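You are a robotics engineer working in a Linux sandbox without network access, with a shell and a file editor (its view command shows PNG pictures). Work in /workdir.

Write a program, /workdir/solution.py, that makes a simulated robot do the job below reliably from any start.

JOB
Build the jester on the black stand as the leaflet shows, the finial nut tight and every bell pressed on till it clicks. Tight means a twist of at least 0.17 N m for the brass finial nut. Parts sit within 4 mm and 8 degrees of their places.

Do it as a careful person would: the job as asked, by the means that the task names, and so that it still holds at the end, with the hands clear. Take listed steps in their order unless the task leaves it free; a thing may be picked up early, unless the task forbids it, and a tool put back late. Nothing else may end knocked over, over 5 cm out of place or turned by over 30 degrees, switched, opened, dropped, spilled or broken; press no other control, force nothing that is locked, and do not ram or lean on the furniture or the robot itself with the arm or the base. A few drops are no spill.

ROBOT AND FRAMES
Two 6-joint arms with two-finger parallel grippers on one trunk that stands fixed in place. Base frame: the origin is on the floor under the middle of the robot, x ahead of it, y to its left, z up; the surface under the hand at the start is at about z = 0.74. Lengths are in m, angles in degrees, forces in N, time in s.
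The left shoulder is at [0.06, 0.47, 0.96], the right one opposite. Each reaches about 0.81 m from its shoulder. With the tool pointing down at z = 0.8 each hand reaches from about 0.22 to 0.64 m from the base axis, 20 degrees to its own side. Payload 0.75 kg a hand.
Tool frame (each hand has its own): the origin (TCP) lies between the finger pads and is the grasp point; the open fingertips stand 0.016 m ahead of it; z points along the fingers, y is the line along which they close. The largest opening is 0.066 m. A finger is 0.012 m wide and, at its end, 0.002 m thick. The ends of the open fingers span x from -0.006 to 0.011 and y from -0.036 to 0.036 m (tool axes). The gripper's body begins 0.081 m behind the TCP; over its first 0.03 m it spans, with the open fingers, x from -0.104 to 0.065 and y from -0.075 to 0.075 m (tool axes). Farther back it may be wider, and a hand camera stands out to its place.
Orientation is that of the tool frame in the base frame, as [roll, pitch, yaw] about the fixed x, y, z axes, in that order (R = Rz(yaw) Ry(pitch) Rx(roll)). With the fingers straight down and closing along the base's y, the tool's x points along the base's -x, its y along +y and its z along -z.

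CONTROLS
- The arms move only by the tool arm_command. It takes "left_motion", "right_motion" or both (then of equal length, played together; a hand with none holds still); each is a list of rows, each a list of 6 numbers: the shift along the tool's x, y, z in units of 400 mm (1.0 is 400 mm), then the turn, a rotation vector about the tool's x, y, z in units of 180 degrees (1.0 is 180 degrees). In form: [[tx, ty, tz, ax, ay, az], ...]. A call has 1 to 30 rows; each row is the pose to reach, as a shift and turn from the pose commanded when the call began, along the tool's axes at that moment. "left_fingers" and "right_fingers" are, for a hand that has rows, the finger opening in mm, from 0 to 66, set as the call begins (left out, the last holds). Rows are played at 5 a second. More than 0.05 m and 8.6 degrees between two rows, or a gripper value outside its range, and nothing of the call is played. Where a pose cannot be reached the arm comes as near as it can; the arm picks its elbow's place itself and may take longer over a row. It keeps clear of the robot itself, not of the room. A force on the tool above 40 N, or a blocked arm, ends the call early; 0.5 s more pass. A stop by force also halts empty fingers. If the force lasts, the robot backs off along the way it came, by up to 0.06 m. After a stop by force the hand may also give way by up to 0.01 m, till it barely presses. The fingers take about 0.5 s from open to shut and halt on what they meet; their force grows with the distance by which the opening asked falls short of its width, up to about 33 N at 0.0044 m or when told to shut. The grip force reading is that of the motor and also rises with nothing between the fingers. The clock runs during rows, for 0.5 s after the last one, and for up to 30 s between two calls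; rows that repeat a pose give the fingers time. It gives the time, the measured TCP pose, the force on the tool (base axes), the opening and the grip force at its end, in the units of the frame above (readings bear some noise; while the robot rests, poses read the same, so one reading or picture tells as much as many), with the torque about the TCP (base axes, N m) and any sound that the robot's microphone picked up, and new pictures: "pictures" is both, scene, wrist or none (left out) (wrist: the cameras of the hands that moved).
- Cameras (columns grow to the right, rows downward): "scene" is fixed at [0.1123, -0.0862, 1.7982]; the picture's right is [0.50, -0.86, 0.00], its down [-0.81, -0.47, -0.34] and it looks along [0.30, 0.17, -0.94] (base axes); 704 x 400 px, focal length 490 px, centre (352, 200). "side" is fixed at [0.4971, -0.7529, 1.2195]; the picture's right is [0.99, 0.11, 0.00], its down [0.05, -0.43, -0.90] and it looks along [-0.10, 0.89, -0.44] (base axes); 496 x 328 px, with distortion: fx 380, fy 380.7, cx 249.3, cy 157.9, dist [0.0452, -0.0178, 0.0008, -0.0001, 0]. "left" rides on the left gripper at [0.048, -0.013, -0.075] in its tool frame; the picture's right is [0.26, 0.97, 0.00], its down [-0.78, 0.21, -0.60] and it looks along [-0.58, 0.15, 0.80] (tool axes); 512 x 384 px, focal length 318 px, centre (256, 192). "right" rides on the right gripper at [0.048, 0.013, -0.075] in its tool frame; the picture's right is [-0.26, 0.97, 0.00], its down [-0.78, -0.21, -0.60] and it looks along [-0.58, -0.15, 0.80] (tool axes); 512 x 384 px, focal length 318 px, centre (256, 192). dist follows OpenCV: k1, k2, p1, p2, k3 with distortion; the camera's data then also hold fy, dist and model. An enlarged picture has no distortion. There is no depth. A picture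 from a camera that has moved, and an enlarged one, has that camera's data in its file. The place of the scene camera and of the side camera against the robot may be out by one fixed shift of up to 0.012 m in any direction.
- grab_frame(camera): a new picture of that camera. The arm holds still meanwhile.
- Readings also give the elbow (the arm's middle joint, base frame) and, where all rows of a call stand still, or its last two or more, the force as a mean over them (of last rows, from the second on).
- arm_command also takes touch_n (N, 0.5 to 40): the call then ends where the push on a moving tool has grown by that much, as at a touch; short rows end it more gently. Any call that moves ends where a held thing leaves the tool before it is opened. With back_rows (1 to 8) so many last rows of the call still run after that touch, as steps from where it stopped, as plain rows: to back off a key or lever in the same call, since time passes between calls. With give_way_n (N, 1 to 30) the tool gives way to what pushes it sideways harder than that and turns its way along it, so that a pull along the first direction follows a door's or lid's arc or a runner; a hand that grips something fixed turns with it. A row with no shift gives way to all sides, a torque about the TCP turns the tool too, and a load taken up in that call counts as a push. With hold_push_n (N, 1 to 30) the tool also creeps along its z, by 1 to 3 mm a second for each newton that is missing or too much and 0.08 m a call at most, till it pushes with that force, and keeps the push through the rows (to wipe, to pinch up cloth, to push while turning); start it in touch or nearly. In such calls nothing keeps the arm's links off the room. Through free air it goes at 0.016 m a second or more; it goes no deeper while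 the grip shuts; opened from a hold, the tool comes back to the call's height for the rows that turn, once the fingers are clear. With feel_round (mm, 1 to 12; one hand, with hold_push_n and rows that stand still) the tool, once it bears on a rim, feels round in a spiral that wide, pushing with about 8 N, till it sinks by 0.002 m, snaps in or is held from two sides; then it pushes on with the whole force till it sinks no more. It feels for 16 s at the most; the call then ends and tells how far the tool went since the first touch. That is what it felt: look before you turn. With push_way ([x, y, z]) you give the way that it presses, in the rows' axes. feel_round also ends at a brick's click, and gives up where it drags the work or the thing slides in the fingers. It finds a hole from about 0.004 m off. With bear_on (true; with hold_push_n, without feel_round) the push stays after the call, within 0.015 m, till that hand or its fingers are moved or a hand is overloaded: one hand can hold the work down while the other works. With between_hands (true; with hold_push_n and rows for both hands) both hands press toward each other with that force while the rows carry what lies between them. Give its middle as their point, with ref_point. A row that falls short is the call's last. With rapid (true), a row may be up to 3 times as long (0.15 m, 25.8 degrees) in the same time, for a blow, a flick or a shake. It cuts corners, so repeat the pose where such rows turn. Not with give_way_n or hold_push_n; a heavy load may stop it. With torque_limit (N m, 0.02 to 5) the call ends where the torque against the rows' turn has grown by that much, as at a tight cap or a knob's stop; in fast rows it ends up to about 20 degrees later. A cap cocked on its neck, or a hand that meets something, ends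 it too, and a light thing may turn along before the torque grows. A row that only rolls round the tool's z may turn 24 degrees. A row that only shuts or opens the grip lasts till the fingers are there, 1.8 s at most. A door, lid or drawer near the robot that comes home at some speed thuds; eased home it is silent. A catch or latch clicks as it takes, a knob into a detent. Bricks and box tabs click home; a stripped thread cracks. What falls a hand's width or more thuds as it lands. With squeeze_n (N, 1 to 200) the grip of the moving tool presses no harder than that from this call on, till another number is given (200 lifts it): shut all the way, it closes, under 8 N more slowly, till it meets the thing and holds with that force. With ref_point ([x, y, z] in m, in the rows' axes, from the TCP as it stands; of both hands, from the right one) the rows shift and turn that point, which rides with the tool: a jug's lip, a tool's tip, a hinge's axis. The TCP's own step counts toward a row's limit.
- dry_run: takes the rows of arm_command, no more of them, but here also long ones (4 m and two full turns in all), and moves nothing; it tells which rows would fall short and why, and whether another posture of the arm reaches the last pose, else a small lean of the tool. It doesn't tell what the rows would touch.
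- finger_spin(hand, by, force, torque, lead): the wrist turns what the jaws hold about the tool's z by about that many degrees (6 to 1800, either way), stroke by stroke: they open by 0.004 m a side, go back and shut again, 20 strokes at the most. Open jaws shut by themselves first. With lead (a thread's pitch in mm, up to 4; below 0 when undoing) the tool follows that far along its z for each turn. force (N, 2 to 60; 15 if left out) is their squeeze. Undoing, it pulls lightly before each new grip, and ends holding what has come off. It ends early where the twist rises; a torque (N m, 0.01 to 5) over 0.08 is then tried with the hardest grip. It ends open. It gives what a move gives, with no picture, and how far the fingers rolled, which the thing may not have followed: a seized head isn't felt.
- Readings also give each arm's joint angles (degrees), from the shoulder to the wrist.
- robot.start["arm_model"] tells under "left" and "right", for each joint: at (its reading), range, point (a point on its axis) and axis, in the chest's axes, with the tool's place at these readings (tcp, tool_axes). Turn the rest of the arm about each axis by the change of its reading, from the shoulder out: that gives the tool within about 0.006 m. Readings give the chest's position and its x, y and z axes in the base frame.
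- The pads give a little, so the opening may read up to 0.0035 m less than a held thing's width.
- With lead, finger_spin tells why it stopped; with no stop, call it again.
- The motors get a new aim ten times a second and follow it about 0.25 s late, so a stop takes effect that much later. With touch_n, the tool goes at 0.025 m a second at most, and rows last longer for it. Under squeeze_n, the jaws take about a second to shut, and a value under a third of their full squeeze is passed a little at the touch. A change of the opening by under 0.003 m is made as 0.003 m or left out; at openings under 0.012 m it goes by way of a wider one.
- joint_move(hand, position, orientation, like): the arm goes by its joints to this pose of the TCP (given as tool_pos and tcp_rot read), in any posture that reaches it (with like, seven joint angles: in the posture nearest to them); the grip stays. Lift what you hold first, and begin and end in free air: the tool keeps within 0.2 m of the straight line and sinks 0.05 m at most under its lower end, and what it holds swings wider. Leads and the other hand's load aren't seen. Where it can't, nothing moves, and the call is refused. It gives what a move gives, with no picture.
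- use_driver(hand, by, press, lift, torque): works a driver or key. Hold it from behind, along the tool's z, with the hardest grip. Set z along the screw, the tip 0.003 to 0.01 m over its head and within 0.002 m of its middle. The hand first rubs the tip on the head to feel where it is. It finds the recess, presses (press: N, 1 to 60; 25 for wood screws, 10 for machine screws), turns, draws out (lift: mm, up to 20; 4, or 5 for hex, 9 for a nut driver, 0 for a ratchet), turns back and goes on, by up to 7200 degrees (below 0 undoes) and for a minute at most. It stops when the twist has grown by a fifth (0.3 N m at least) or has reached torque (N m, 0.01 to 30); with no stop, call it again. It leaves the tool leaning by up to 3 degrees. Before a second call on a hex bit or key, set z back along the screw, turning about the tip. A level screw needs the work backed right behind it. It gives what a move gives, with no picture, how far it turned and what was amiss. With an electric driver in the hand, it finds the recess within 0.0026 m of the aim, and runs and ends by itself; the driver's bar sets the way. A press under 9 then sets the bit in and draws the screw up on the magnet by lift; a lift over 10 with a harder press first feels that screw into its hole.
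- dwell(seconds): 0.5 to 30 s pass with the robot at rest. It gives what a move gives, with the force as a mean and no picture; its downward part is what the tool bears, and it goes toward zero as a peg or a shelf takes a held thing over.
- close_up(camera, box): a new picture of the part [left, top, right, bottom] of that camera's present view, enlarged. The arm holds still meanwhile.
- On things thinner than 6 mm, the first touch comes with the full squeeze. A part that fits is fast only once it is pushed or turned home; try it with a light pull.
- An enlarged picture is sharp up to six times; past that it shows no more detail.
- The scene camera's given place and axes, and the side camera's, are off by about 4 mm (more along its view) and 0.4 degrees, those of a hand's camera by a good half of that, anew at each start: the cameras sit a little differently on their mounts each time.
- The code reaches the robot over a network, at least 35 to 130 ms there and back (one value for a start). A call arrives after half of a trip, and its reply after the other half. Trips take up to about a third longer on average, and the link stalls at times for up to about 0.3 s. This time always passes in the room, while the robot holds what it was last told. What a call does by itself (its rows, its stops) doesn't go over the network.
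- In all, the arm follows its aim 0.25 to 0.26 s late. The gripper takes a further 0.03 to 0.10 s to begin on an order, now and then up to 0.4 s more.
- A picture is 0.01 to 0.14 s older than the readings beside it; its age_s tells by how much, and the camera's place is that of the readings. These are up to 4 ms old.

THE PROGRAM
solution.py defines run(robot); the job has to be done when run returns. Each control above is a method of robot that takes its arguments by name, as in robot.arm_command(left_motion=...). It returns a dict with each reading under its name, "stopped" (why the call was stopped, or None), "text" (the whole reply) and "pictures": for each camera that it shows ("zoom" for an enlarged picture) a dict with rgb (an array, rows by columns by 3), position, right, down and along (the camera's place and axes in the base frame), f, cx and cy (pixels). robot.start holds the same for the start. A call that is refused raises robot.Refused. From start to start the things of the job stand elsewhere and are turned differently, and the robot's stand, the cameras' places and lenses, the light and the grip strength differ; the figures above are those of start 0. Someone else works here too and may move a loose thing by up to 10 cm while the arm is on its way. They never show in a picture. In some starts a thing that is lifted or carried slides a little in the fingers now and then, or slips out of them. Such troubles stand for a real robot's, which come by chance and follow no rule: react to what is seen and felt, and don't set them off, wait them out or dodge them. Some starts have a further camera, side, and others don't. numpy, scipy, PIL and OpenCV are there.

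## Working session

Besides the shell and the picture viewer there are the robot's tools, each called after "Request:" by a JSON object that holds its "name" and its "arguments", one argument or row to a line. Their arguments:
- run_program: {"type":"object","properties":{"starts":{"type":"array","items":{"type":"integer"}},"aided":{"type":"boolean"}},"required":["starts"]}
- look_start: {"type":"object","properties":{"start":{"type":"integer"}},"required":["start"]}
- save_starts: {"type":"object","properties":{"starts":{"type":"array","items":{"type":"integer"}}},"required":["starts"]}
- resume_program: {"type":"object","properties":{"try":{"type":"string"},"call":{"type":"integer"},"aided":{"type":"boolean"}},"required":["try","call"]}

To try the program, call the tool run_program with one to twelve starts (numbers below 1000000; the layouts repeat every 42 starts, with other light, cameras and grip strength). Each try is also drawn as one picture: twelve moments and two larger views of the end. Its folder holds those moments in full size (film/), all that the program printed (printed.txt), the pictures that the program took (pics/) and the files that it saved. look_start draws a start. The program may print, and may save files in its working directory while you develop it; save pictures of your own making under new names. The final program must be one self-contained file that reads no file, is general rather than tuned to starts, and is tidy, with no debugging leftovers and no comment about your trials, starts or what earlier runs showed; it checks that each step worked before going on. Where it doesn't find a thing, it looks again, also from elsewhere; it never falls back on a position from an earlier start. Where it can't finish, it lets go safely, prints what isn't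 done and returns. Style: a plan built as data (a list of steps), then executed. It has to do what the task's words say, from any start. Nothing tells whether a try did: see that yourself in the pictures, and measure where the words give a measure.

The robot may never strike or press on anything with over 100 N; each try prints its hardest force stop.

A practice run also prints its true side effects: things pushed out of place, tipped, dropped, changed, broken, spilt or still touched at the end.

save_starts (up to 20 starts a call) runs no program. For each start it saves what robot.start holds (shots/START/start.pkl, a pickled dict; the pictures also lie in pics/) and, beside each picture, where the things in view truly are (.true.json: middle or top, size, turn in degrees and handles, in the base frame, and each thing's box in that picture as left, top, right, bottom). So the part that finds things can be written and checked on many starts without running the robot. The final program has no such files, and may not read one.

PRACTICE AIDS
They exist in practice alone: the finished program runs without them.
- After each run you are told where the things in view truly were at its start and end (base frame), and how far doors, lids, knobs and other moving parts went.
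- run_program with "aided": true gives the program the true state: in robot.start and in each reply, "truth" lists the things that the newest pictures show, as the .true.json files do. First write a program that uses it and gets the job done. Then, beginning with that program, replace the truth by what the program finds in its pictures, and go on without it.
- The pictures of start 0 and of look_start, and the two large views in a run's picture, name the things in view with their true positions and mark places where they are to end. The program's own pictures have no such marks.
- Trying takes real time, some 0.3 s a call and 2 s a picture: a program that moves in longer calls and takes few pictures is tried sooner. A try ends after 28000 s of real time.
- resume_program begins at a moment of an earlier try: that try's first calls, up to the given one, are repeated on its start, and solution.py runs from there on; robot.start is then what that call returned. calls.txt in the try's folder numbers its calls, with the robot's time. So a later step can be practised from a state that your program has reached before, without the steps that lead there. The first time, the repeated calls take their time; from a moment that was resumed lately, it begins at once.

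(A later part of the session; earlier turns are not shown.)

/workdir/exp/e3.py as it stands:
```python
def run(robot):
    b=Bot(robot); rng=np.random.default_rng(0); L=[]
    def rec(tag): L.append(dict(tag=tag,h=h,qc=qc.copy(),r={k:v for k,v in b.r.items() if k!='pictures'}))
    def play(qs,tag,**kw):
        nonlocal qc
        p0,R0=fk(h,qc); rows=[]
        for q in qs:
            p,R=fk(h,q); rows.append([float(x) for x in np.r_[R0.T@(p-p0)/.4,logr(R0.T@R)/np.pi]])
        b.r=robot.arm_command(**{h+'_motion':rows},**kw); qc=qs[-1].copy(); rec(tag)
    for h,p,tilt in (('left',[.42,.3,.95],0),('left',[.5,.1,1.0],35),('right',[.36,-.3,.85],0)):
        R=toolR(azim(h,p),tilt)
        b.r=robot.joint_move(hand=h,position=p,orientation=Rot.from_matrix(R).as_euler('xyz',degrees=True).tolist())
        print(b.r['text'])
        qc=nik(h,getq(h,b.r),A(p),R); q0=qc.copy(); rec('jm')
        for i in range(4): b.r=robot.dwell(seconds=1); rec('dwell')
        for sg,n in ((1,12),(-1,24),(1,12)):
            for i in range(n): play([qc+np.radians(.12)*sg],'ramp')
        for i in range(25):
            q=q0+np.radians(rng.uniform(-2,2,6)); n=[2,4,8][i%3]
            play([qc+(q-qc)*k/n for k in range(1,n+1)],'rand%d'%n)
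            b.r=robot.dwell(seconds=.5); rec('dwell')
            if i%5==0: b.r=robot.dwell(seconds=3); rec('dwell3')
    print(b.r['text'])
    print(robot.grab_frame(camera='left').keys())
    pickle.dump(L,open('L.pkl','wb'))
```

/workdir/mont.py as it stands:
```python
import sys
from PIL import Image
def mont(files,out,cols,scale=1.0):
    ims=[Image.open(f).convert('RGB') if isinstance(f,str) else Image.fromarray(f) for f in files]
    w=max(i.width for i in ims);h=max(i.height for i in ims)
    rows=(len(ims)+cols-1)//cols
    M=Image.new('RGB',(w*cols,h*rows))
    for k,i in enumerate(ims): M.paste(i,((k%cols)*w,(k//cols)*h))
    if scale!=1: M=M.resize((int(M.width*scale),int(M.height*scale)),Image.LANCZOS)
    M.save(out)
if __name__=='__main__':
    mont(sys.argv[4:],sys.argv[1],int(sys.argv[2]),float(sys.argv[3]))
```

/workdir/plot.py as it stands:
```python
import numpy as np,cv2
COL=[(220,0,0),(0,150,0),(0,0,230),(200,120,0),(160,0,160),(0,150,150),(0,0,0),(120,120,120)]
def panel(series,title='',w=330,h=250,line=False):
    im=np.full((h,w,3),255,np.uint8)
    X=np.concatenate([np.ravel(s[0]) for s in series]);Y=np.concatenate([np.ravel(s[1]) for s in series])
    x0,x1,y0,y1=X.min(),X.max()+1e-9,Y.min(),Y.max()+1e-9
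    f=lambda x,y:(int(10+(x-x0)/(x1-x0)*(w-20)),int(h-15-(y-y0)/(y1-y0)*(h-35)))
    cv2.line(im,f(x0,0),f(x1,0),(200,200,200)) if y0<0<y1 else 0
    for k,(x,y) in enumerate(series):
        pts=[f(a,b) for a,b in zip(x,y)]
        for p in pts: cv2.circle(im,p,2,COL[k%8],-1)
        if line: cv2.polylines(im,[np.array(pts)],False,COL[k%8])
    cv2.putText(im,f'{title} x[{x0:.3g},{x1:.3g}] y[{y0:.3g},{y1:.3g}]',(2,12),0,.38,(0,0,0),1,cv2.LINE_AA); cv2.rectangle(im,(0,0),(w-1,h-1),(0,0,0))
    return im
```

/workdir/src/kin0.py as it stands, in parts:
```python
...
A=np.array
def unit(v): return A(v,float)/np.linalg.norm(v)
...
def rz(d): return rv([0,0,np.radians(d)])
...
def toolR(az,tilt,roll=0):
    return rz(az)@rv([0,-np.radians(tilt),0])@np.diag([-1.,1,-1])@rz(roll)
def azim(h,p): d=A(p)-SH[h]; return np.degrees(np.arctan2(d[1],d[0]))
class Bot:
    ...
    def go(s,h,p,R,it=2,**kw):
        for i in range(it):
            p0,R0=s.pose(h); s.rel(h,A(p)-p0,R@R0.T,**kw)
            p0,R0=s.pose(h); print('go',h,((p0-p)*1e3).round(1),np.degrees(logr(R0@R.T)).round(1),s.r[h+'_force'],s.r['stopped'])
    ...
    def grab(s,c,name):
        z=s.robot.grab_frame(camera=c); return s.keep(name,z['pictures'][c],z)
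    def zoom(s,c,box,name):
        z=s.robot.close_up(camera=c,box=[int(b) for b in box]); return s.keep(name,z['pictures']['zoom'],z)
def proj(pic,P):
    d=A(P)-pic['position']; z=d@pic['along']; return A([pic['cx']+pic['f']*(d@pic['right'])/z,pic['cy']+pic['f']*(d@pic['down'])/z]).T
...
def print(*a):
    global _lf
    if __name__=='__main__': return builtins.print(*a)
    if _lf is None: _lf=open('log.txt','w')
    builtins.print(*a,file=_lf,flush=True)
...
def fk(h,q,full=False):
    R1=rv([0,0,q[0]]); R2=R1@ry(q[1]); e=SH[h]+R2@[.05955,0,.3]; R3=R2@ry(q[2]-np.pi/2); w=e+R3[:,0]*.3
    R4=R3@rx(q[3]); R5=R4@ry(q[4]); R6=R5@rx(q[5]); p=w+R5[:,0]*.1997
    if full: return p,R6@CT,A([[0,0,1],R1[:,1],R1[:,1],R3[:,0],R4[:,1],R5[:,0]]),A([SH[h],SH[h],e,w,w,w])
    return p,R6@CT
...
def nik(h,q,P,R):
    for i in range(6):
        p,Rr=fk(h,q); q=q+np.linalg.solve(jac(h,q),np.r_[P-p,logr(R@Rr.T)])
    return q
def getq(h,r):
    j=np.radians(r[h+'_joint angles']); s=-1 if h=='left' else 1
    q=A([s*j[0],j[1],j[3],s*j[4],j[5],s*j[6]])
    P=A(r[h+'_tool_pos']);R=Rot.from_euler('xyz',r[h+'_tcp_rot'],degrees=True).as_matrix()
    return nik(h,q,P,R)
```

View /workdir/v/m1.png

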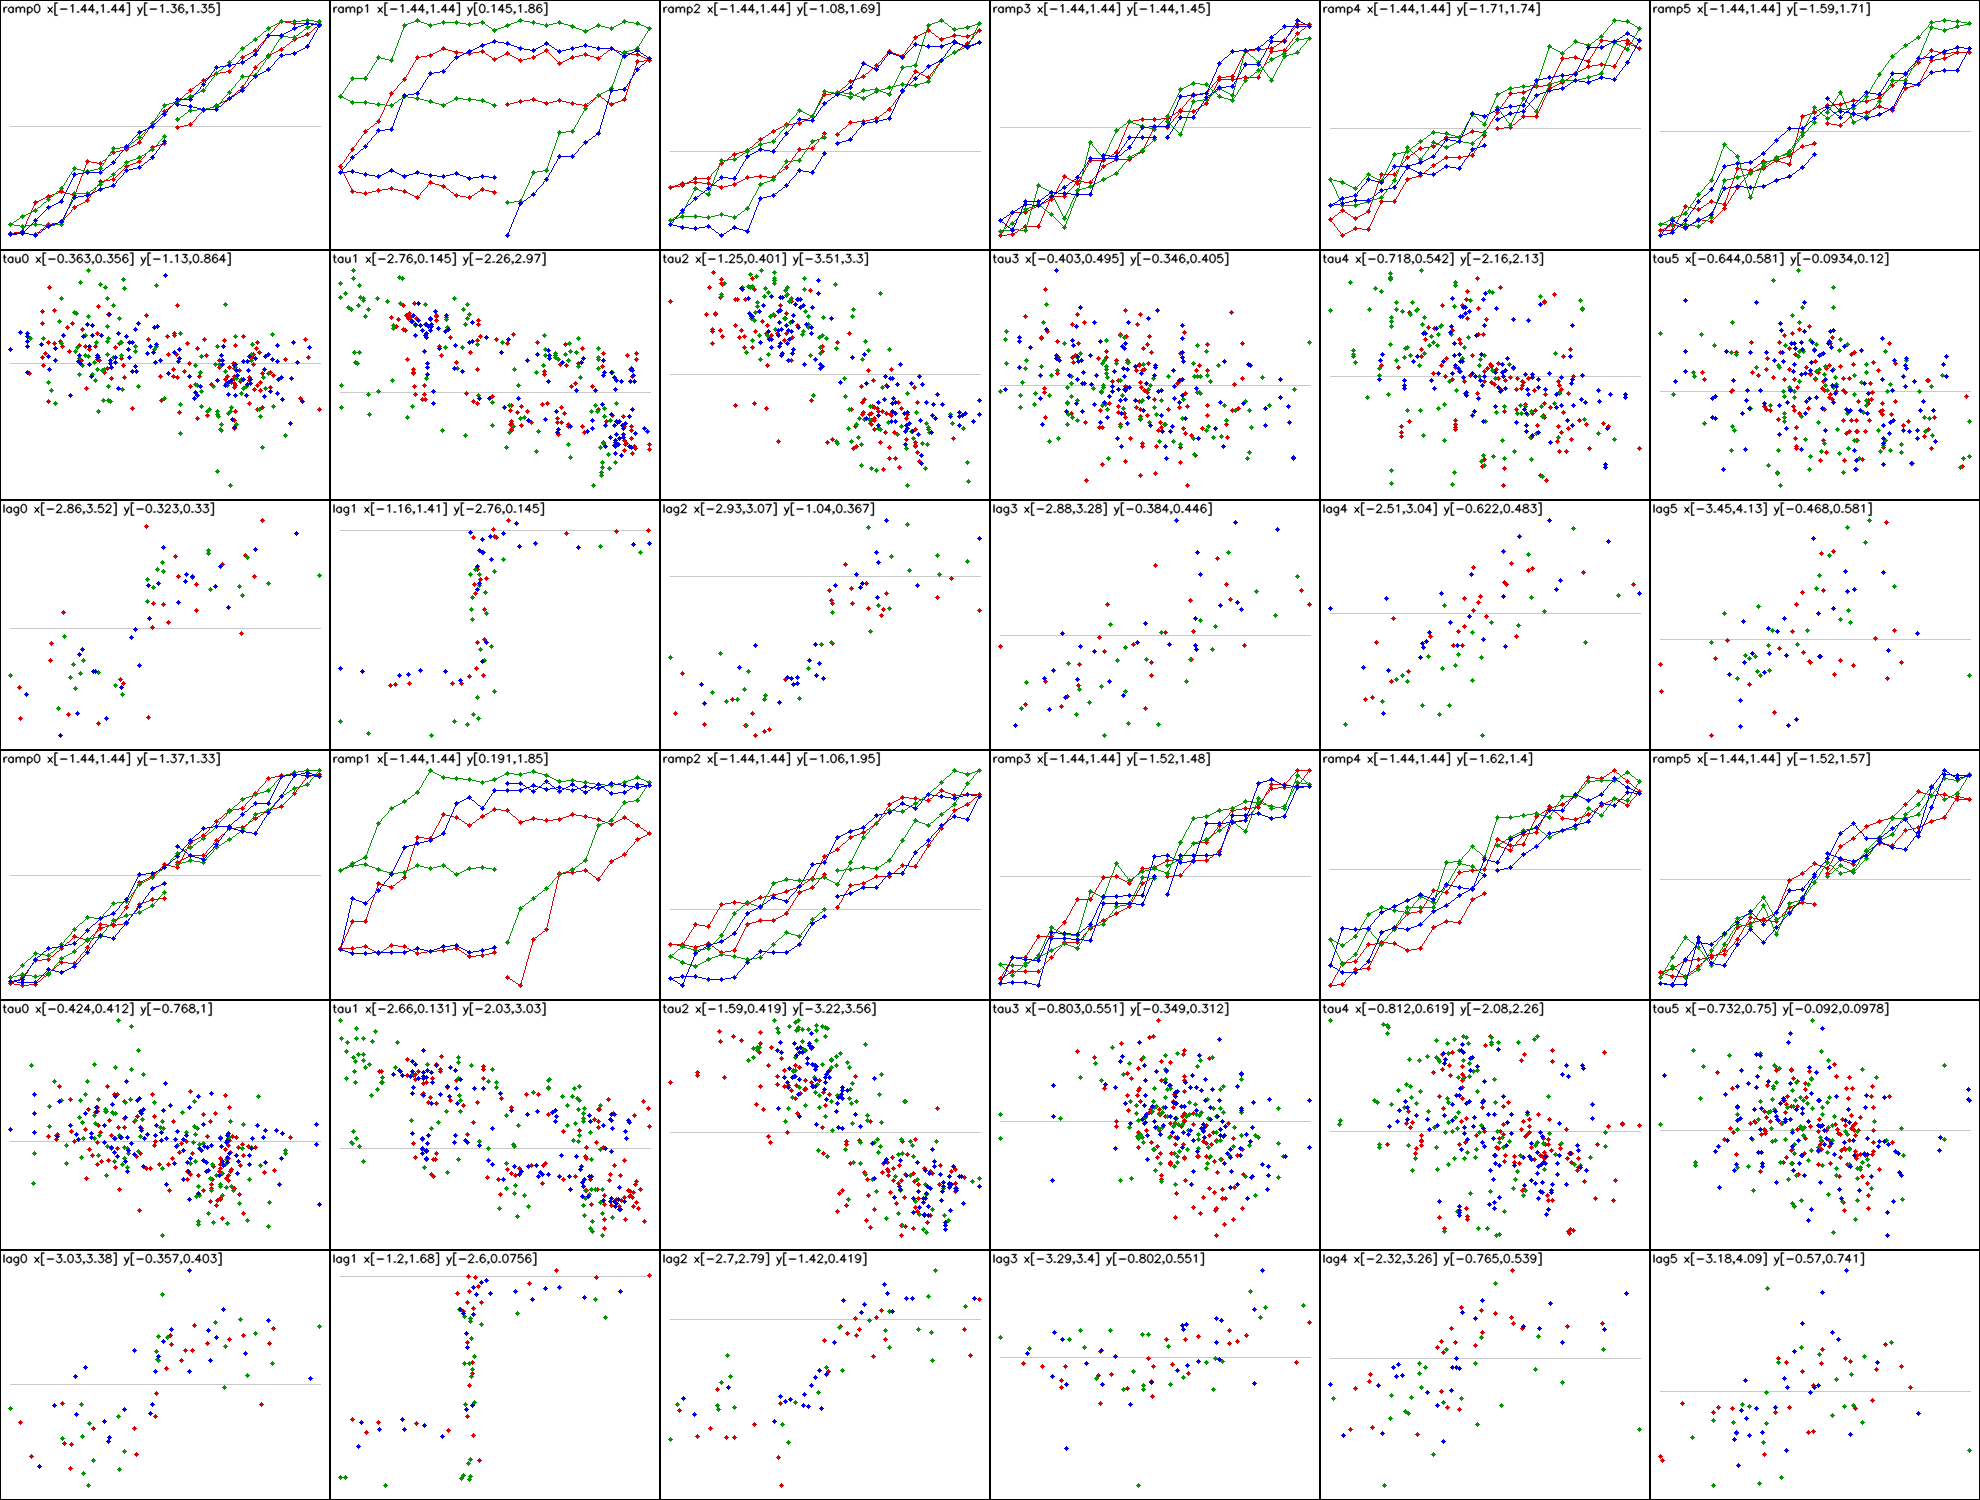

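```bash
cd /workdir; cat > t7.py <<'E'
exec(open('src/kin0.py').read())
np.set_printoptions(linewidth=220,suppress=True,precision=2,sign=' ',floatmode='fixed')
L=pickle.load(open(f'runs/005_start3/L.pkl','rb'))
E={}
for i,d in enumerate(L):
    h=d['h'];r=d['r'];q=getq(h,r); j=np.radians(r[h+'_joint angles']); s=-1 if h=='left' else 1
    qj=A([s*j[0],j[1],j[3],s*j[4],j[5],s*j[6]])
    e=(fk(h,qj)[0]-r[h+'_tool_pos'])*1e3; E.setdefault(d['tag'],[]).append(np.r_[e,np.degrees(q-qj)])
    if i<22 or 53<=i<66: print(d['tag'][:5].ljust(5),np.degrees(d['qc']-qj),np.degrees(q-qj),(A(r[h+'_tool_pos'])-fk(h,d['qc'])[0])*1e3,e,A(r['right_tool_pos'])*1e3%10,A(r['chest position'])*1e3%10)
for k,v in E.items(): print(k,np.std(v,0))
E
python3 t7.py
```

```text
jm    [ 0.22 -1.17  0.31 -0.00 -0.54  0.20] [ 0.01 -0.01  0.05 -0.00 -0.14  0.01] [-0.90 -1.20 -6.80] [-0.25  0.04  0.19] [ 8.70  4.30  5.80] [ 0.20  0.00  0.00]
dwell [ 0.22 -1.17  0.11 -0.00 -0.34  0.10] [ 0.06 -0.02  0.05 -0.00 -0.13 -0.03] [-1.10 -0.70 -7.70] [-0.36 -0.31  0.10] [ 8.70  4.30  5.80] [ 0.20  0.00  0.00]
dwell [ 0.22 -1.17  0.11 -0.00 -0.34  0.10] [ 0.06 -0.02  0.05 -0.00 -0.13 -0.03] [-1.10 -0.70 -7.70] [-0.36 -0.31  0.10] [ 8.70  4.30  5.80] [ 0.20  0.00  0.00]
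dwell [ 0.22 -1.17  0.11 -0.00 -0.34  0.10] [ 0.06 -0.02  0.05 -0.00 -0.13 -0.03] [-1.10 -0.70 -7.70] [-0.36 -0.31  0.10] [ 8.70  4.30  5.80] [ 0.20  0.00  0.00]
dwell [ 0.22 -1.17  0.11 -0.00 -0.34  0.10] [ 0.06 -0.02  0.05 -0.00 -0.13 -0.03] [-1.10 -0.70 -7.70] [-0.36 -0.31  0.10] [ 8.70  4.30  5.80] [ 0.20  0.00  0.00]
ramp  [ 0.14 -1.05 -0.07  0.12  0.08  0.02] [ 0.02  0.01  0.03  0.00 -0.04  0.02] [-0.87 -0.96 -7.87] [-0.04 -0.14  0.22] [ 8.70  4.20  5.80] [ 0.20  0.00  0.00]
ramp  [ 0.26 -0.93 -0.15  0.04  0.20  0.14] [ 0.05  0.04 -0.02  0.02 -0.02 -0.02] [-0.82 -1.33 -7.36] [-0.31 -0.29  0.16] [ 8.70  4.20  5.80] [ 0.20  0.00  0.00]
ramp  [ 0.18 -0.81 -0.03  0.06  0.12  0.16] [ 0.02  0.05  0.00 -0.08 -0.06  0.06] [-0.47 -1.49 -6.15] [-0.11  0.16  0.38] [ 8.70  4.30  5.80] [ 0.20  0.00  0.00]
ramp  [ 0.20 -0.69  0.09  0.18  0.24  0.08] [-0.01  0.02  0.03  0.03 -0.05 -0.11] [ 0.19 -2.25 -4.65] [-0.02 -0.02  0.28] [ 8.70  4.30  5.80] [ 0.20  0.00  0.00]
ramp  [ 0.22 -0.57  0.01 -0.00 -0.04  0.20] [-0.02  0.04 -0.04  0.06 -0.00 -0.02] [-0.64 -1.32 -3.96] [-0.23  0.04  0.08] [ 8.70  4.30  5.80] [ 0.20  0.00  0.00]
ramp  [ 0.24 -0.45 -0.07  0.02 -0.02  0.32] [ 0.02  0.02 -0.02 -0.04 -0.01 -0.08] [-1.16 -1.38 -3.48] [-0.08  0.06  0.05] [ 8.70  4.20  5.80] [ 0.20  0.00  0.00]
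ramp  [ 0.06 -0.33 -0.15  0.14 -0.10  0.14] [-0.03  0.00  0.04 -0.02 -0.05 -0.04] [-1.67 -0.55 -3.21] [ 0.16  0.26  0.23] [ 8.70  4.30  5.80] [ 0.20  0.00  0.00]
ramp  [-0.02 -0.21 -0.03  0.26 -0.08  0.16] [-0.07  0.08 -0.04 -0.02 -0.05 -0.08] [-0.67 -1.11 -1.95] [-0.10  0.64  0.35] [ 8.70  4.20  5.80] [ 0.20  0.00  0.00]
ramp  [ 0.10 -0.09 -0.01 -0.02 -0.06 -0.02] [-0.00  0.01  0.09 -0.07 -0.12 -0.01] [-0.67 -0.67 -1.20] [ 0.16  0.21  0.52] [ 8.70  4.20  5.80] [ 0.20  0.00  0.00]
ramp  [ 0.12 -0.07  0.01  0.10  0.06  0.00] [ 0.03 -0.05  0.08 -0.07 -0.15 -0.08] [-0.15 -1.23 -0.55] [-0.10  0.07  0.08] [ 8.70  4.20  5.80] [ 0.20  0.00  0.00]
ramp  [ 0.14 -0.25 -0.07  0.02 -0.02  0.12] [-0.02 -0.05 -0.00 -0.03  0.02  0.01] [-1.02 -0.89 -1.72] [ 0.12  0.18 -0.32] [ 8.70  4.30  5.80] [ 0.20  0.00  0.00]
ramp  [ 0.16 -0.13 -0.05  0.14  0.00  0.24] [ 0.01 -0.04  0.07  0.08 -0.15  0.00] [-0.59 -1.05 -1.20] [-0.32 -0.24  0.05] [ 8.70  4.20  5.80] [ 0.20  0.00  0.00]
ramp  [ 0.04 -0.25 -0.17  0.02 -0.12  0.12] [ 0.02  0.01 -0.01  0.09 -0.04  0.01] [-1.12  0.61 -2.52] [-0.32 -0.34  0.05] [ 8.70  4.20  5.80] [ 0.20  0.00  0.00]
ramp  [-0.08 -0.37 -0.29  0.10 -0.24  0.00] [ 0.03  0.02  0.00  0.07 -0.05 -0.01] [-1.95  1.57 -3.95] [-0.30 -0.35  0.14] [ 8.70  4.20  5.80] [ 0.20  0.00  0.00]
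ramp  [-0.20 -0.49 -0.41 -0.02 -0.36 -0.12] [ 0.05  0.06 -0.05 -0.03 -0.03  0.03] [-2.37  2.83 -5.30] [-0.40 -0.05  0.14] [ 8.70  4.20  5.80] [ 0.20  0.00  0.00]
ramp  [-0.22 -0.61 -0.53 -0.14 -0.18 -0.04] [-0.03 -0.03  0.07 -0.05 -0.06  0.05] [-2.87  2.99 -6.75] [ 0.28  0.30  0.16] [ 8.70  4.20  5.80] [ 0.20  0.00  0.00]
ramp  [-0.14 -0.73 -0.65 -0.26 -0.30  0.04] [-0.02  0.01 -0.02 -0.07 -0.00  0.07] [-3.67  3.25 -7.91] [ 0.04  0.37 -0.04] [ 8.70  4.20  5.80] [ 0.20  0.00  0.00]
rand2 [ 0.27 -1.50 -1.03 -0.33  0.22 -0.05] [ 0.06 -0.05  0.03 -0.06 -0.04 -0.05] [ -4.26   1.35 -15.47] [-0.11 -0.17 -0.19] [ 8.70  4.20  5.80] [ 0.20  0.00  0.00]
dwell [ 0.27 -1.50 -1.03 -0.33  0.22 -0.05] [ 0.05 -0.03 -0.02 -0.06 -0.01 -0.05] [ -4.16   1.25 -15.37] [-0.21 -0.07 -0.29] [ 8.70  4.20  5.80] [ 0.20  0.00  0.00]
dwell [ 0.27 -1.50 -1.03 -0.33  0.22 -0.05] [ 0.05 -0.03 -0.02 -0.06 -0.01 -0.05] [ -4.16   1.25 -15.37] [-0.21 -0.07 -0.29] [ 8.70  4.20  5.80] [ 0.20  0.00  0.00]
rand4 [ 0.05  0.14 -0.12  0.14  0.03 -0.29] [ 0.02  0.01  0.07  0.02 -0.04 -0.06] [-0.91 -0.25  0.01] [ 0.15 -0.28  0.40] [ 8.70  4.20  5.80] [ 0.20  0.00  0.00]
dwell [ 0.05  0.14 -0.12  0.14  0.03 -0.29] [ 0.04 -0.00  0.10  0.02 -0.06 -0.03] [-0.91 -0.05 -0.09] [ 0.15 -0.48  0.50] [ 8.70  4.20  5.80] [ 0.20  0.00  0.00]
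rand8 [ 0.15 -2.04  0.03 -0.10  0.02 -0.23] [ 0.11  0.02 -0.04 -0.05  0.03 -0.03] [ -0.06  -0.13 -13.61] [-0.33 -0.47 -0.09] [ 8.70  4.20  5.80] [ 0.20  0.00  0.00]
dwell [ 0.15 -2.04  0.03 -0.10  0.02 -0.23] [ 0.10  0.02 -0.05 -0.05  0.03 -0.04] [ -0.06  -0.23 -13.61] [-0.33 -0.37 -0.09] [ 8.70  4.20  5.80] [ 0.20  0.00  0.00]
rand2 [-0.08 -0.48 -1.18 -0.00 -0.15  0.19] [ 0.06  0.00  0.07  0.03 -0.07  0.00] [-5.43  3.85 -9.72] [-0.12 -0.52  0.38] [ 8.70  4.20  5.80] [ 0.20  0.00  0.00]
dwell [-0.08 -0.48 -0.88 -0.00 -0.15  0.19] [ 0.02  0.04  0.10  0.03 -0.04 -0.04] [-4.43  3.05 -8.62] [ 0.25 -0.38  0.78] [ 8.70  4.20  5.80] [ 0.20  0.00  0.00]
rand4 [ 0.18 -0.64 -0.20  0.32  0.01 -0.10] [-0.01  0.05 -0.03  0.04 -0.03 -0.11] [-1.84 -1.67 -5.43] [-0.26  0.10  0.15] [ 8.70  4.20  5.80] [ 0.20  0.00  0.00]
dwell [ 0.18 -0.64 -0.20  0.12  0.11 -0.10] [ 0.05  0.02  0.02 -0.05  0.03  0.02] [-1.64 -0.87 -5.53] [ 0.14 -0.25  0.25] [ 8.70  4.20  5.80] [ 0.20  0.00  0.00]
rand8 [ 0.08 -0.62 -0.85 -0.11 -0.23 -0.16] [ 0.05  0.08 -0.00 -0.05  0.03  0.06] [-4.75  2.21 -9.20] [ 0.02 -0.22  0.55] [ 8.70  4.20  5.80] [ 0.20  0.00  0.00]
dwell [ 0.08 -0.62 -0.85 -0.11 -0.23 -0.16] [ 0.06  0.03  0.05 -0.05 -0.07  0.06] [-4.65  2.21 -9.10] [-0.08 -0.22  0.45] [ 8.70  4.20  5.80] [ 0.20  0.00  0.00]
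jm [ 0.25  0.35  0.32  0.06  0.03  0.02  0.01  0.06  0.05]
dwell [ 0.27  0.25  0.32  0.04  0.04  0.05  0.05  0.06  0.08]
ramp [ 0.21  0.24  0.28  0.03  0.04  0.05  0.05  0.06  0.08]
rand2 [ 0.18  0.22  0.29  0.03  0.04  0.05  0.05  0.05  0.07]
dwell3 [ 0.28  0.18  0.42  0.03  0.04  0.06  0.05  0.05  0.06]
rand4 [ 0.24  0.19  0.32  0.03  0.05  0.05  0.04  0.04  0.06]
rand8 [ 0.20  0.25  0.35  0.04  0.04  0.05  0.04  0.05  0.07]
```

```bash
cd /workdir; python3 - <<'E'
s=open('exp/e3.py').read()
a=s.index("        for i in range(4): b.r=robot.dwell"); b=s.index("    print(b.r['text'])\n    print(robot.grab")
s=s[:a]+'''        for i in range(10): play([qc],'zero')
        for j in (0,2,3,4):
            for sg,n in ((1,20),(-1,24),(1,24)):
                for i in range(n): play([qc+np.radians(.04 if j!=2 else .07)*sg*np.eye(6)[j]],'ramp%d'%j)
        for sg in (-1,1,-1):
          for i in range(25):
            p,R=fk(h,qc); play([nik(h,qc,p+[0,0,.0015*sg],R)],'z')
'''+s[b:]
s=s.replace("(('left',[.42,.3,.95],0),('left',[.5,.1,1.0],35),('right',[.36,-.3,.85],0))","(('left',[.46,.1,.98],25),)")
open('exp/e4.py','w').write(s)
E
cat src/kin0.py exp/e4.py > solution.py
```

```text
(no output)
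```

Request:
{"name": "run_program", "arguments": {
  "starts": [3]
}}

```text
start 3: the program ran to its end; ended at 277 s after 359 calls; force stops 0; side effects: none; picture: runs/006_start3/film.png
truly, at the start (base frame, m): black jester stand middle [0.419, 0.081, 0.827], turned -22.0 degrees; purple ruff middle [0.537, 0.295, 0.757], turned -126.0 degrees; yellow frill middle [0.35, 0.488, 0.755], turned -148.0 degrees; masked jester head middle [0.328, 0.31, 0.777], turned -19.0 degrees; harlequin crown middle [0.322, 0.225, 0.76], turned 176.0 degrees; red horn middle [0.513, -0.301, 0.752], turned -119.0 degrees; green horn middle [0.59, -0.295, 0.752], turned -52.0 degrees; red horn middle [0.586, -0.026, 0.756], turned -145.0 degrees; green horn middle [0.589, -0.097, 0.756], turned 23.0 degrees; brass finial nut middle [0.426, 0.295, 0.762], turned 96.0 degrees; silver bell middle [0.378, -0.035, 0.76], turned -79.0 degrees; gold bell middle [0.438, -0.259, 0.759], turned 37.0 degrees; silver bell middle [0.424, -0.034, 0.76], turned -8.0 degrees; gold bell middle [0.34, -0.336, 0.748], turned 0.0 degrees; silver bell middle [0.324, -0.088, 0.76], turned 106.0 degrees; gold bell middle [0.297, 0.039, 0.759], turned -172.0 degrees
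truly, at the end (base frame, m): black jester stand middle [0.419, 0.081, 0.827], turned -22.0 degrees; purple ruff middle [0.537, 0.295, 0.757], turned -126.0 degrees; yellow frill middle [0.35, 0.488, 0.755], turned -148.0 degrees; masked jester head middle [0.328, 0.31, 0.777], turned -19.0 degrees; harlequin crown middle [0.322, 0.225, 0.76], turned 176.0 degrees; red horn middle [0.513, -0.301, 0.752], turned -119.0 degrees; green horn middle [0.59, -0.295, 0.752], turned -52.0 degrees; red horn middle [0.586, -0.026, 0.756], turned -145.0 degrees; green horn middle [0.589, -0.097, 0.756], turned 23.0 degrees; brass finial nut middle [0.426, 0.295, 0.762], turned 96.0 degrees; silver bell middle [0.378, -0.035, 0.76], turned -79.0 degrees; gold bell middle [0.438, -0.259, 0.759], turned 37.0 degrees; silver bell middle [0.424, -0.034, 0.76], turned -8.0 degrees; gold bell middle [0.34, -0.336, 0.748], turned 0.0 degrees; silver bell middle [0.324, -0.088, 0.76], turned 106.0 degrees; gold bell middle [0.297, 0.039, 0.759], turned -172.0 degrees
```

```bash
cd /workdir; cat > t6.py <<'E'
exec(open('src/kin0.py').read())
from plot import panel; from mont import mont
np.set_printoptions(linewidth=200,suppress=True,precision=2)
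ims=[]
L=pickle.load(open(f'runs/006_start3/L.pkl','rb'))
for d in L:
    h=d['h'];d['q']=getq(h,d['r']); d['p']=A(d['r'][h+'_tool_pos']); d['pc']=fk(h,d['qc'])[0]
    j=np.radians(d['r'][h+'_joint angles']); s=-1; d['qj']=A([s*j[0],j[1],j[3],s*j[4],j[5],s*j[6]])
g=lambda k,t:A([d[k] for d in L if d['tag']==t])
print((g('p','zero')-g('p','zero')[0]).T*1e3)
for j in (0,2,3,4):
    t='ramp%d'%j; n=np.arange(len(g('q',t))); q0=g('qc',t)[0]
    ims.append(panel([(n,np.degrees(g(k,t)-q0)[:,j]) for k in ('qc','q','qj')],t,w=480,h=300,line=True))
for j in (0,2,3,4):
    t='ramp%d'%j; n=np.arange(len(g('q',t)))
    ims.append(panel([(n,1e3*(g('p',t)-g('p',t)[0])[:,k]) for k in range(3)],t,w=480,h=300,line=True))
n=np.arange(75)
ims.append(panel([(n,1e3*(g('p','z')-g('pc','z'))[:,k]) for k in range(3)],'z',w=480,h=300,line=True))
ims.append(panel([(n,np.degrees(g('q','z')-g('qc','z'))[:,k]) for k in range(6)],'z',w=480,h=300,line=True))
ims.append(panel([(n,np.degrees(g('qj','z')-g('qj','z')[0])[:,k]) for k in range(6)],'z',w=480,h=300,line=True))
ims.append(panel([(g('p','z')[:,2]*1e3,1e3*(g('p','z')-g('pc','z'))[:,k]) for k in range(2)],'z',w=480,h=300,line=True))
mont(ims,'v/m1.png',4)
E
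python3 t6.py
```

```text
[[0.  0.  0.  0.  0.  0.  0.  0.  0.  0. ]
 [0.  0.  0.  0.  0.  0.1 0.1 0.1 0.1 0.1]
 [0.  0.  0.  0.  0.  0.  0.  0.  0.  0. ]]
```

View /workdir/v/m1.png

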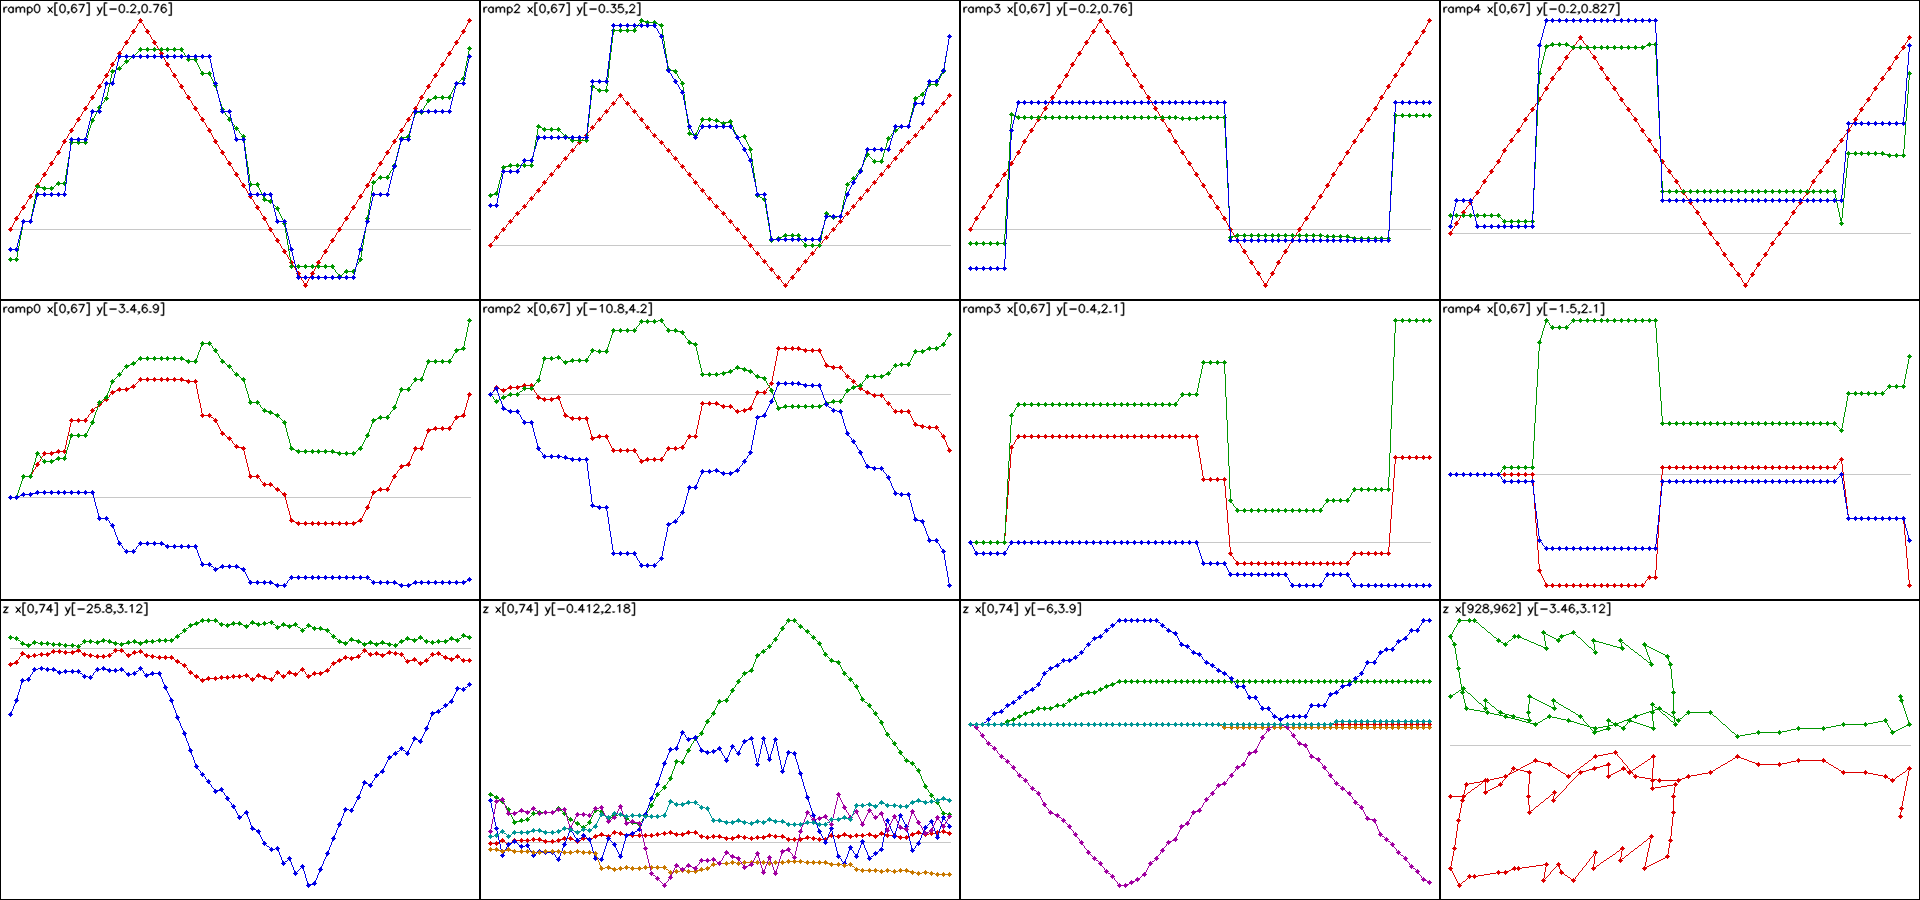

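```bash
cd /workdir; python3 - <<'E'
s=open('exp/e3.py').read()
a=s.index("        for i in range(4): b.r=robot.dwell"); b=s.index("    print(b.r['text'])\n    print(robot.grab")
s=s[:a]+'''        for i in range(12):
          for tag,prof in (('a1',[0]),('a2',[.5,0]),('a4',[.75,.5,.25,0]),('e5',[.6,.3,.12,.03,0]),('a10',list(np.linspace(.9,0,10)))):
            q=q0+np.radians(rng.uniform(-.3,.3,6)); d=np.radians([1,1,1.2,1.5,-1.5,1.5]); x=np.radians([0,2.2,.8,0,0,0])
            play([q-(d+x)*.5,q-d-x,q-d-x,q-d]+[q-d*k for k in prof]+[q],tag)
            b.r=robot.dwell(seconds=.5); rec(tag+'w')
            p,R=fk(h,q)
            play([nik(h,q,p-[0,0,.002*k],R) for k in (1,2,3)],tag+'d')
'''+s[b:]
s=s.replace("(('left',[.42,.3,.95],0),('left',[.5,.1,1.0],35),('right',[.36,-.3,.85],0))","(('left',[.46,.1,.98],25),('right',[.40,-.15,.83],10))")
s=s.replace("    pickle.dump(L","    import os; print(os.getcwd(),os.path.exists('/workdir/mont.py'),os.cpu_count())\n    pickle.dump(L")
open('exp/e5.py','w').write(s)
E
cat src/kin0.py exp/e5.py > solution.py
```

```text
(no output)
```

Request:
{"name": "run_program", "arguments": {
  "starts": [3],
  "aided": true
}}

```text
start 3: the program ran to its end; ended at 566 s after 363 calls; force stops 0; side effects: none; picture: runs/007_start3/film.png
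truly, at the start (base frame, m): black jester stand middle [0.419, 0.081, 0.827], turned -22.0 degrees; purple ruff middle [0.537, 0.295, 0.757], turned -126.0 degrees; yellow frill middle [0.35, 0.488, 0.755], turned -148.0 degrees; masked jester head middle [0.328, 0.31, 0.777], turned -19.0 degrees; harlequin crown middle [0.322, 0.225, 0.76], turned 176.0 degrees; red horn middle [0.513, -0.301, 0.752], turned -119.0 degrees; green horn middle [0.59, -0.295, 0.752], turned -52.0 degrees; red horn middle [0.586, -0.026, 0.756], turned -145.0 degrees; green horn middle [0.589, -0.097, 0.756], turned 23.0 degrees; brass finial nut middle [0.426, 0.295, 0.762], turned 96.0 degrees; silver bell middle [0.378, -0.035, 0.76], turned -79.0 degrees; gold bell middle [0.438, -0.259, 0.759], turned 37.0 degrees; silver bell middle [0.424, -0.034, 0.76], turned -8.0 degrees; gold bell middle [0.34, -0.336, 0.748], turned 0.0 degrees; silver bell middle [0.324, -0.088, 0.76], turned 106.0 degrees; gold bell middle [0.297, 0.039, 0.759], turned -172.0 degrees
truly, at the end (base frame, m): black jester stand middle [0.419, 0.081, 0.827], turned -22.0 degrees; purple ruff middle [0.537, 0.295, 0.757], turned -126.0 degrees; yellow frill middle [0.35, 0.488, 0.755], turned -148.0 degrees; masked jester head middle [0.328, 0.31, 0.777], turned -19.0 degrees; harlequin crown middle [0.322, 0.225, 0.76], turned 176.0 degrees; red horn middle [0.513, -0.301, 0.752], turned -119.0 degrees; green horn middle [0.59, -0.295, 0.752], turned -52.0 degrees; red horn middle [0.586, -0.026, 0.756], turned -145.0 degrees; green horn middle [0.589, -0.097, 0.756], turned 23.0 degrees; brass finial nut middle [0.426, 0.295, 0.762], turned 96.0 degrees; silver bell middle [0.378, -0.035, 0.76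], turned -79.0 degrees; gold bell middle [0.438, -0.259, 0.759], turned 37.0 degrees; silver bell middle [0.424, -0.034, 0.76], turned -8.0 degrees; gold bell middle [0.34, -0.336, 0.748], turned 0.0 degrees; silver bell middle [0.324, -0.088, 0.76], turned 106.0 degrees; gold bell middle [0.297, 0.039, 0.759], turned -172.0 degrees
```

```bash
cd /workdir; tail -1 runs/007*/log.txt; cat > t6.py <<'E'
exec(open('src/kin0.py').read())
np.set_printoptions(linewidth=200,suppress=True,precision=2,floatmode='fixed',sign=' ')
L=pickle.load(open(f'runs/007_start3/L.pkl','rb'))
for d in L:
    h=d['h'];d['q']=getq(h,d['r']); d['p']=A(d['r'][h+'_tool_pos']); d['pc']=fk(h,d['qc'])[0]; d['e']=(d['p']-d['pc'])@rz(azim(h,d['p']))*1e3
for h in ('left','right'):
  g=lambda k,t:A([d[k] for d in L if d['tag']==t and d['h']==h])
  for t in ('a1','a2','a4','e5','a10'):
    l=np.degrees(g('qc',t+'w')-g('q',t+'w')); dd=g('e',t+'d')-g('e',t+'w')
    print(h[0],t.ljust(3),'e',g('e',t+'w').mean(0),g('e',t+'w').std(0),'creep',(g('e',t+'w')-g('e',t)).std(0),'down',dd.mean(0),dd.std(0),g('e',t+'d').std(0),'lag',l.mean(0),l.std(0))
E
python3 t6.py
cat > exp/e6.py <<'E'
def run(robot):
    b=Bot(robot); rng=np.random.default_rng(1); T=robot.start['truth']
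    P={t['name'].split()[-1]:A(t['centre']) for t in T}
    def look(h,c,az,tilt,d,name,half=80,roll=0):
        R=toolR(azim(h,c)+az,tilt,roll); s=1 if h=='right' else -1
        v=A([.048,.014*s,-.075])+d*unit([-.30,-.08*s,.95])
        b.go(h,A(c)-R@v,R,it=1,hold=3); pic=b.grab(h,name)
        u,v=proj(pic,c); u+=du[h][0]; v+=du[h][1]; v=max(v,half*.75)
        b.zoom(h,[u-half,v-half*.75,u+half,v+half*.75],name+'z')
    du={'left':(0,0),'right':(0,0)}
    b.go('right',[.3,-.6,1.0],toolR(-28,0)); b.go('left',[.4,.4,1.0],toolR(0,0))
    for n,d in (('ruff',.2),('frill',.2),('head',.19),('crown',.21),('nut',.2)):
        for k,(az,t) in enumerate(((0,-10),(40,25),(-30,30))):
            look('left',P[n],az,t,d,f'o_{n}{k}',half=50 if n=='nut' else 128 if n=='ruff' else 80)
    b.go('left',[.4,.3,1.0],toolR(-30,0))
    for k,(az,t,z) in enumerate(((0,0,.9),(30,30,.9),(-20,45,.89))):
        look('left',[*P['stand'][:2],z],az,t,.16,f'o_stand{k}',half=60)
    b.go('left',[.3,.5,1.0],toolR(0,0))
    b.go('right',[.4,-.2,1.0],toolR(30,0))
    for i,c in enumerate(([.586,-.026,.756],[.589,-.097,.756],[.513,-.301,.752])):
        for k,(az,t) in enumerate(((0,25),(-25,35),(25,40))):
            look('right',c,az,t,.19,f'o_horn{i}{k}',half=100)
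    for i,c in enumerate(([.324,-.088,.76],[.438,-.259,.759],[.34,-.336,.748])):
        for k,(az,t) in enumerate(((0,0),(-35,25),(25,40))):
            look('right',c,az,t,.16,f'o_bell{i}{k}',half=50)
    b.go('right',[.4,-.25,1.05],toolR(30,30))
    b.go('left',[.4,.15,1.05],toolR(-45,0))
    k=0
    for az,w in ((-45,66),(-45,16),(45,16),(45,66),(-135,16)):
        b.go('left',[.4,.1,1.02],toolR(az,0),it=1,fingers=w,hold=3)
        for z,d in ((1.03,.2),(1.1,.3)):
            R=toolR(50,50); c=A([.4,.1,z]); b.go('right',c-R@(A([.048,.014,-.075])+d*unit([-.5,-.13,.85])),R,it=1,hold=3); b.grab('right',f'o_hand{k}'); k+=1
        u,v=proj(robot.start['pictures']['side'],[.4,.1,1.09]); b.zoom('side',[u-75,max(v-50,0),u+75,max(v-50,0)+100],f'o_sidehand{k}')
E
cat src/kin0.py exp/e6.py > solution.py
```

```text
/workdir/runs/007_start3 True 2
l a1  e [-0.88 -1.99 -2.56] [ 0.45  0.30  0.59] creep [ 0.06  0.04  0.24] down [ 0.06  0.36  0.01] [ 0.48  0.44  0.64] [ 0.40  0.33  0.56] lag [ 0.18 -0.16 -0.12  0.11 -0.14  0.27] [ 0.05  0.12  0.13  0.15  0.12  0.12]
l a2  e [-0.90 -2.19 -2.57] [ 0.41  0.35  0.48] creep [ 0.03  0.03  0.05] down [ 0.11  0.39  0.22] [ 0.47  0.50  0.49] [ 0.40  0.34  0.46] lag [ 0.20 -0.21 -0.03  0.09 -0.26  0.32] [ 0.05  0.12  0.21  0.11  0.21  0.15]
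l a4  e [-1.02 -1.89 -2.57] [ 0.24  0.41  0.45] creep [ 0.00  0.12  0.11] down [ 0.07  0.34  0.16] [ 0.33  0.32  0.58] [ 0.29  0.51  0.47] lag [ 0.19 -0.14 -0.15  0.02 -0.13  0.27] [ 0.07  0.09  0.17  0.11  0.18  0.21]
l e5  e [-1.06 -1.92 -2.89] [ 0.31  0.44  0.60] creep [ 0.02  0.02  0.00] down [ 0.06  0.36  0.54] [ 0.35  0.37  0.69] [ 0.36  0.29  0.56] lag [ 0.18 -0.16 -0.19  0.06 -0.10  0.24] [ 0.06  0.07  0.12  0.12  0.12  0.18]
l a10 e [-0.99 -1.75 -2.87] [ 0.21  0.32  0.64] creep [ 0.03  0.03  0.09] down [ 0.28  0.16  0.60] [ 0.29  0.23  0.60] [ 0.37  0.42  0.29] lag [ 0.13 -0.17 -0.16  0.19 -0.11  0.10] [ 0.07  0.07  0.12  0.16  0.15  0.24]
r a1  e [-0.80 -1.72 -1.37] [ 0.65  0.58  0.52] creep [ 0.04  0.05  0.18] down [ 0.36  0.20  0.54] [ 0.54  0.34  0.37] [ 0.37  0.44  0.40] lag [ 0.19 -0.22  0.12  0.07 -0.32  0.16] [ 0.08  0.09  0.14  0.10  0.17  0.18]
r a2  e [-0.80 -1.69 -1.26] [ 0.34  0.58  0.35] creep [ 0.05  0.04  0.13] down [ 0.27  0.04  0.36] [ 0.36  0.21  0.39] [ 0.27  0.46  0.32] lag [ 0.16 -0.18  0.07  0.17 -0.25  0.15] [ 0.09  0.07  0.14  0.16  0.17  0.18]
r a4  e [-0.65 -1.54 -1.35] [ 0.22  0.33  0.44] creep [ 0.03  0.16  0.05] down [ 0.04  0.05  0.45] [ 0.43  0.18  0.40] [ 0.40  0.26  0.29] lag [ 0.11 -0.20  0.08  0.25 -0.21 -0.02] [ 0.05  0.05  0.08  0.09  0.13  0.21]
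r e5  e [-0.51 -1.82 -1.18] [ 0.22  0.24  0.28] creep [ 0.03  0.03  0.03] down [ 0.28  0.16  0.49] [ 0.45  0.19  0.31] [ 0.34  0.35  0.30] lag [ 0.12 -0.17  0.06  0.35 -0.15  0.06] [ 0.03  0.08  0.12  0.12  0.14  0.14]
r a10 e [-0.67 -1.70 -1.46] [ 0.55  0.29  0.46] creep [ 0.24  0.07  0.17] down [ 0.07  0.26  0.58] [ 0.59  0.22  0.30] [ 0.45  0.32  0.45] lag [ 0.14 -0.19  0.04  0.23 -0.15  0.07] [ 0.06  0.04  0.10  0.14  0.15  0.20]
```

Request:
{"name": "run_program", "arguments": {
  "starts": [3],
  "aided": true
}}

```text
start 3: the program crashed; ended at 95 s after 94 calls; force stops 0; side effects: none; picture: runs/008_start3/film.png
truly, at the start (base frame, m): black jester stand middle [0.419, 0.081, 0.827], turned -22.0 degrees; purple ruff middle [0.537, 0.295, 0.757], turned -126.0 degrees; yellow frill middle [0.35, 0.488, 0.755], turned -148.0 degrees; masked jester head middle [0.328, 0.31, 0.777], turned -19.0 degrees; harlequin crown middle [0.322, 0.225, 0.76], turned 176.0 degrees; red horn middle [0.513, -0.301, 0.752], turned -119.0 degrees; green horn middle [0.59, -0.295, 0.752], turned -52.0 degrees; red horn middle [0.586, -0.026, 0.756], turned -145.0 degrees; green horn middle [0.589, -0.097, 0.756], turned 23.0 degrees; brass finial nut middle [0.426, 0.295, 0.762], turned 96.0 degrees; silver bell middle [0.378, -0.035, 0.76], turned -79.0 degrees; gold bell middle [0.438, -0.259, 0.759], turned 37.0 degrees; silver bell middle [0.424, -0.034, 0.76], turned -8.0 degrees; gold bell middle [0.34, -0.336, 0.748], turned 0.0 degrees; silver bell middle [0.324, -0.088, 0.76], turned 106.0 degrees; gold bell middle [0.297, 0.039, 0.759], turned -172.0 degrees
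truly, at the end (base frame, m): black jester stand middle [0.419, 0.081, 0.827], turned -22.0 degrees; purple ruff middle [0.537, 0.295, 0.757], turned -126.0 degrees; yellow frill middle [0.35, 0.488, 0.755], turned -148.0 degrees; masked jester head middle [0.328, 0.31, 0.777], turned -19.0 degrees; harlequin crown middle [0.322, 0.225, 0.76], turned 176.0 degrees; red horn middle [0.513, -0.301, 0.752], turned -119.0 degrees; green horn middle [0.59, -0.295, 0.752], turned -52.0 degrees; red horn middle [0.586, -0.026, 0.756], turned -145.0 degrees; green horn middle [0.589, -0.097, 0.756], turned 23.0 degrees; brass finial nut middle [0.426, 0.295, 0.762], turned 96.0 degrees; silver bell middle [0.378, -0.035, 0.76], turned -79.0 degrees; gold bell middle [0.438, -0.259, 0.759], turned 37.0 degrees; silver bell middle [0.424, -0.034, 0.76], turned -8.0 degrees; gold bell middle [0.34, -0.336, 0.748], turned 0.0 degrees; silver bell middle [0.324, -0.088, 0.76], turned 106.0 degrees; gold bell middle [0.297, 0.039, 0.759], turned -172.0 degrees
Traceback (most recent call last):
  File "solution.py", line 89, in run
    look('right',c,az,t,.16,f'o_bell{i}{k}',half=50)
    ~~~~^^^^^^^^^^^^^^^^^^^^^^^^^^^^^^^^^^^^^^^^^^^^
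  File "solution.py", line 73, in look
    b.zoom(h,[u-half,v-half*.75,u+half,v+half*.75],name+'z')
    ~~~~~~^^^^^^^^^^^^^^^^^^^^^^^^^^^^^^^^^^^^^^^^^^^^^^^^^^
  File "solution.py", line 36, in zoom
    z=s.robot.close_up(camera=c,box=[int(b) for b in box]); return s.keep(name,z['pictures']['zoom'],z)
Refused: 2716 is not a number from 0 to 512
```

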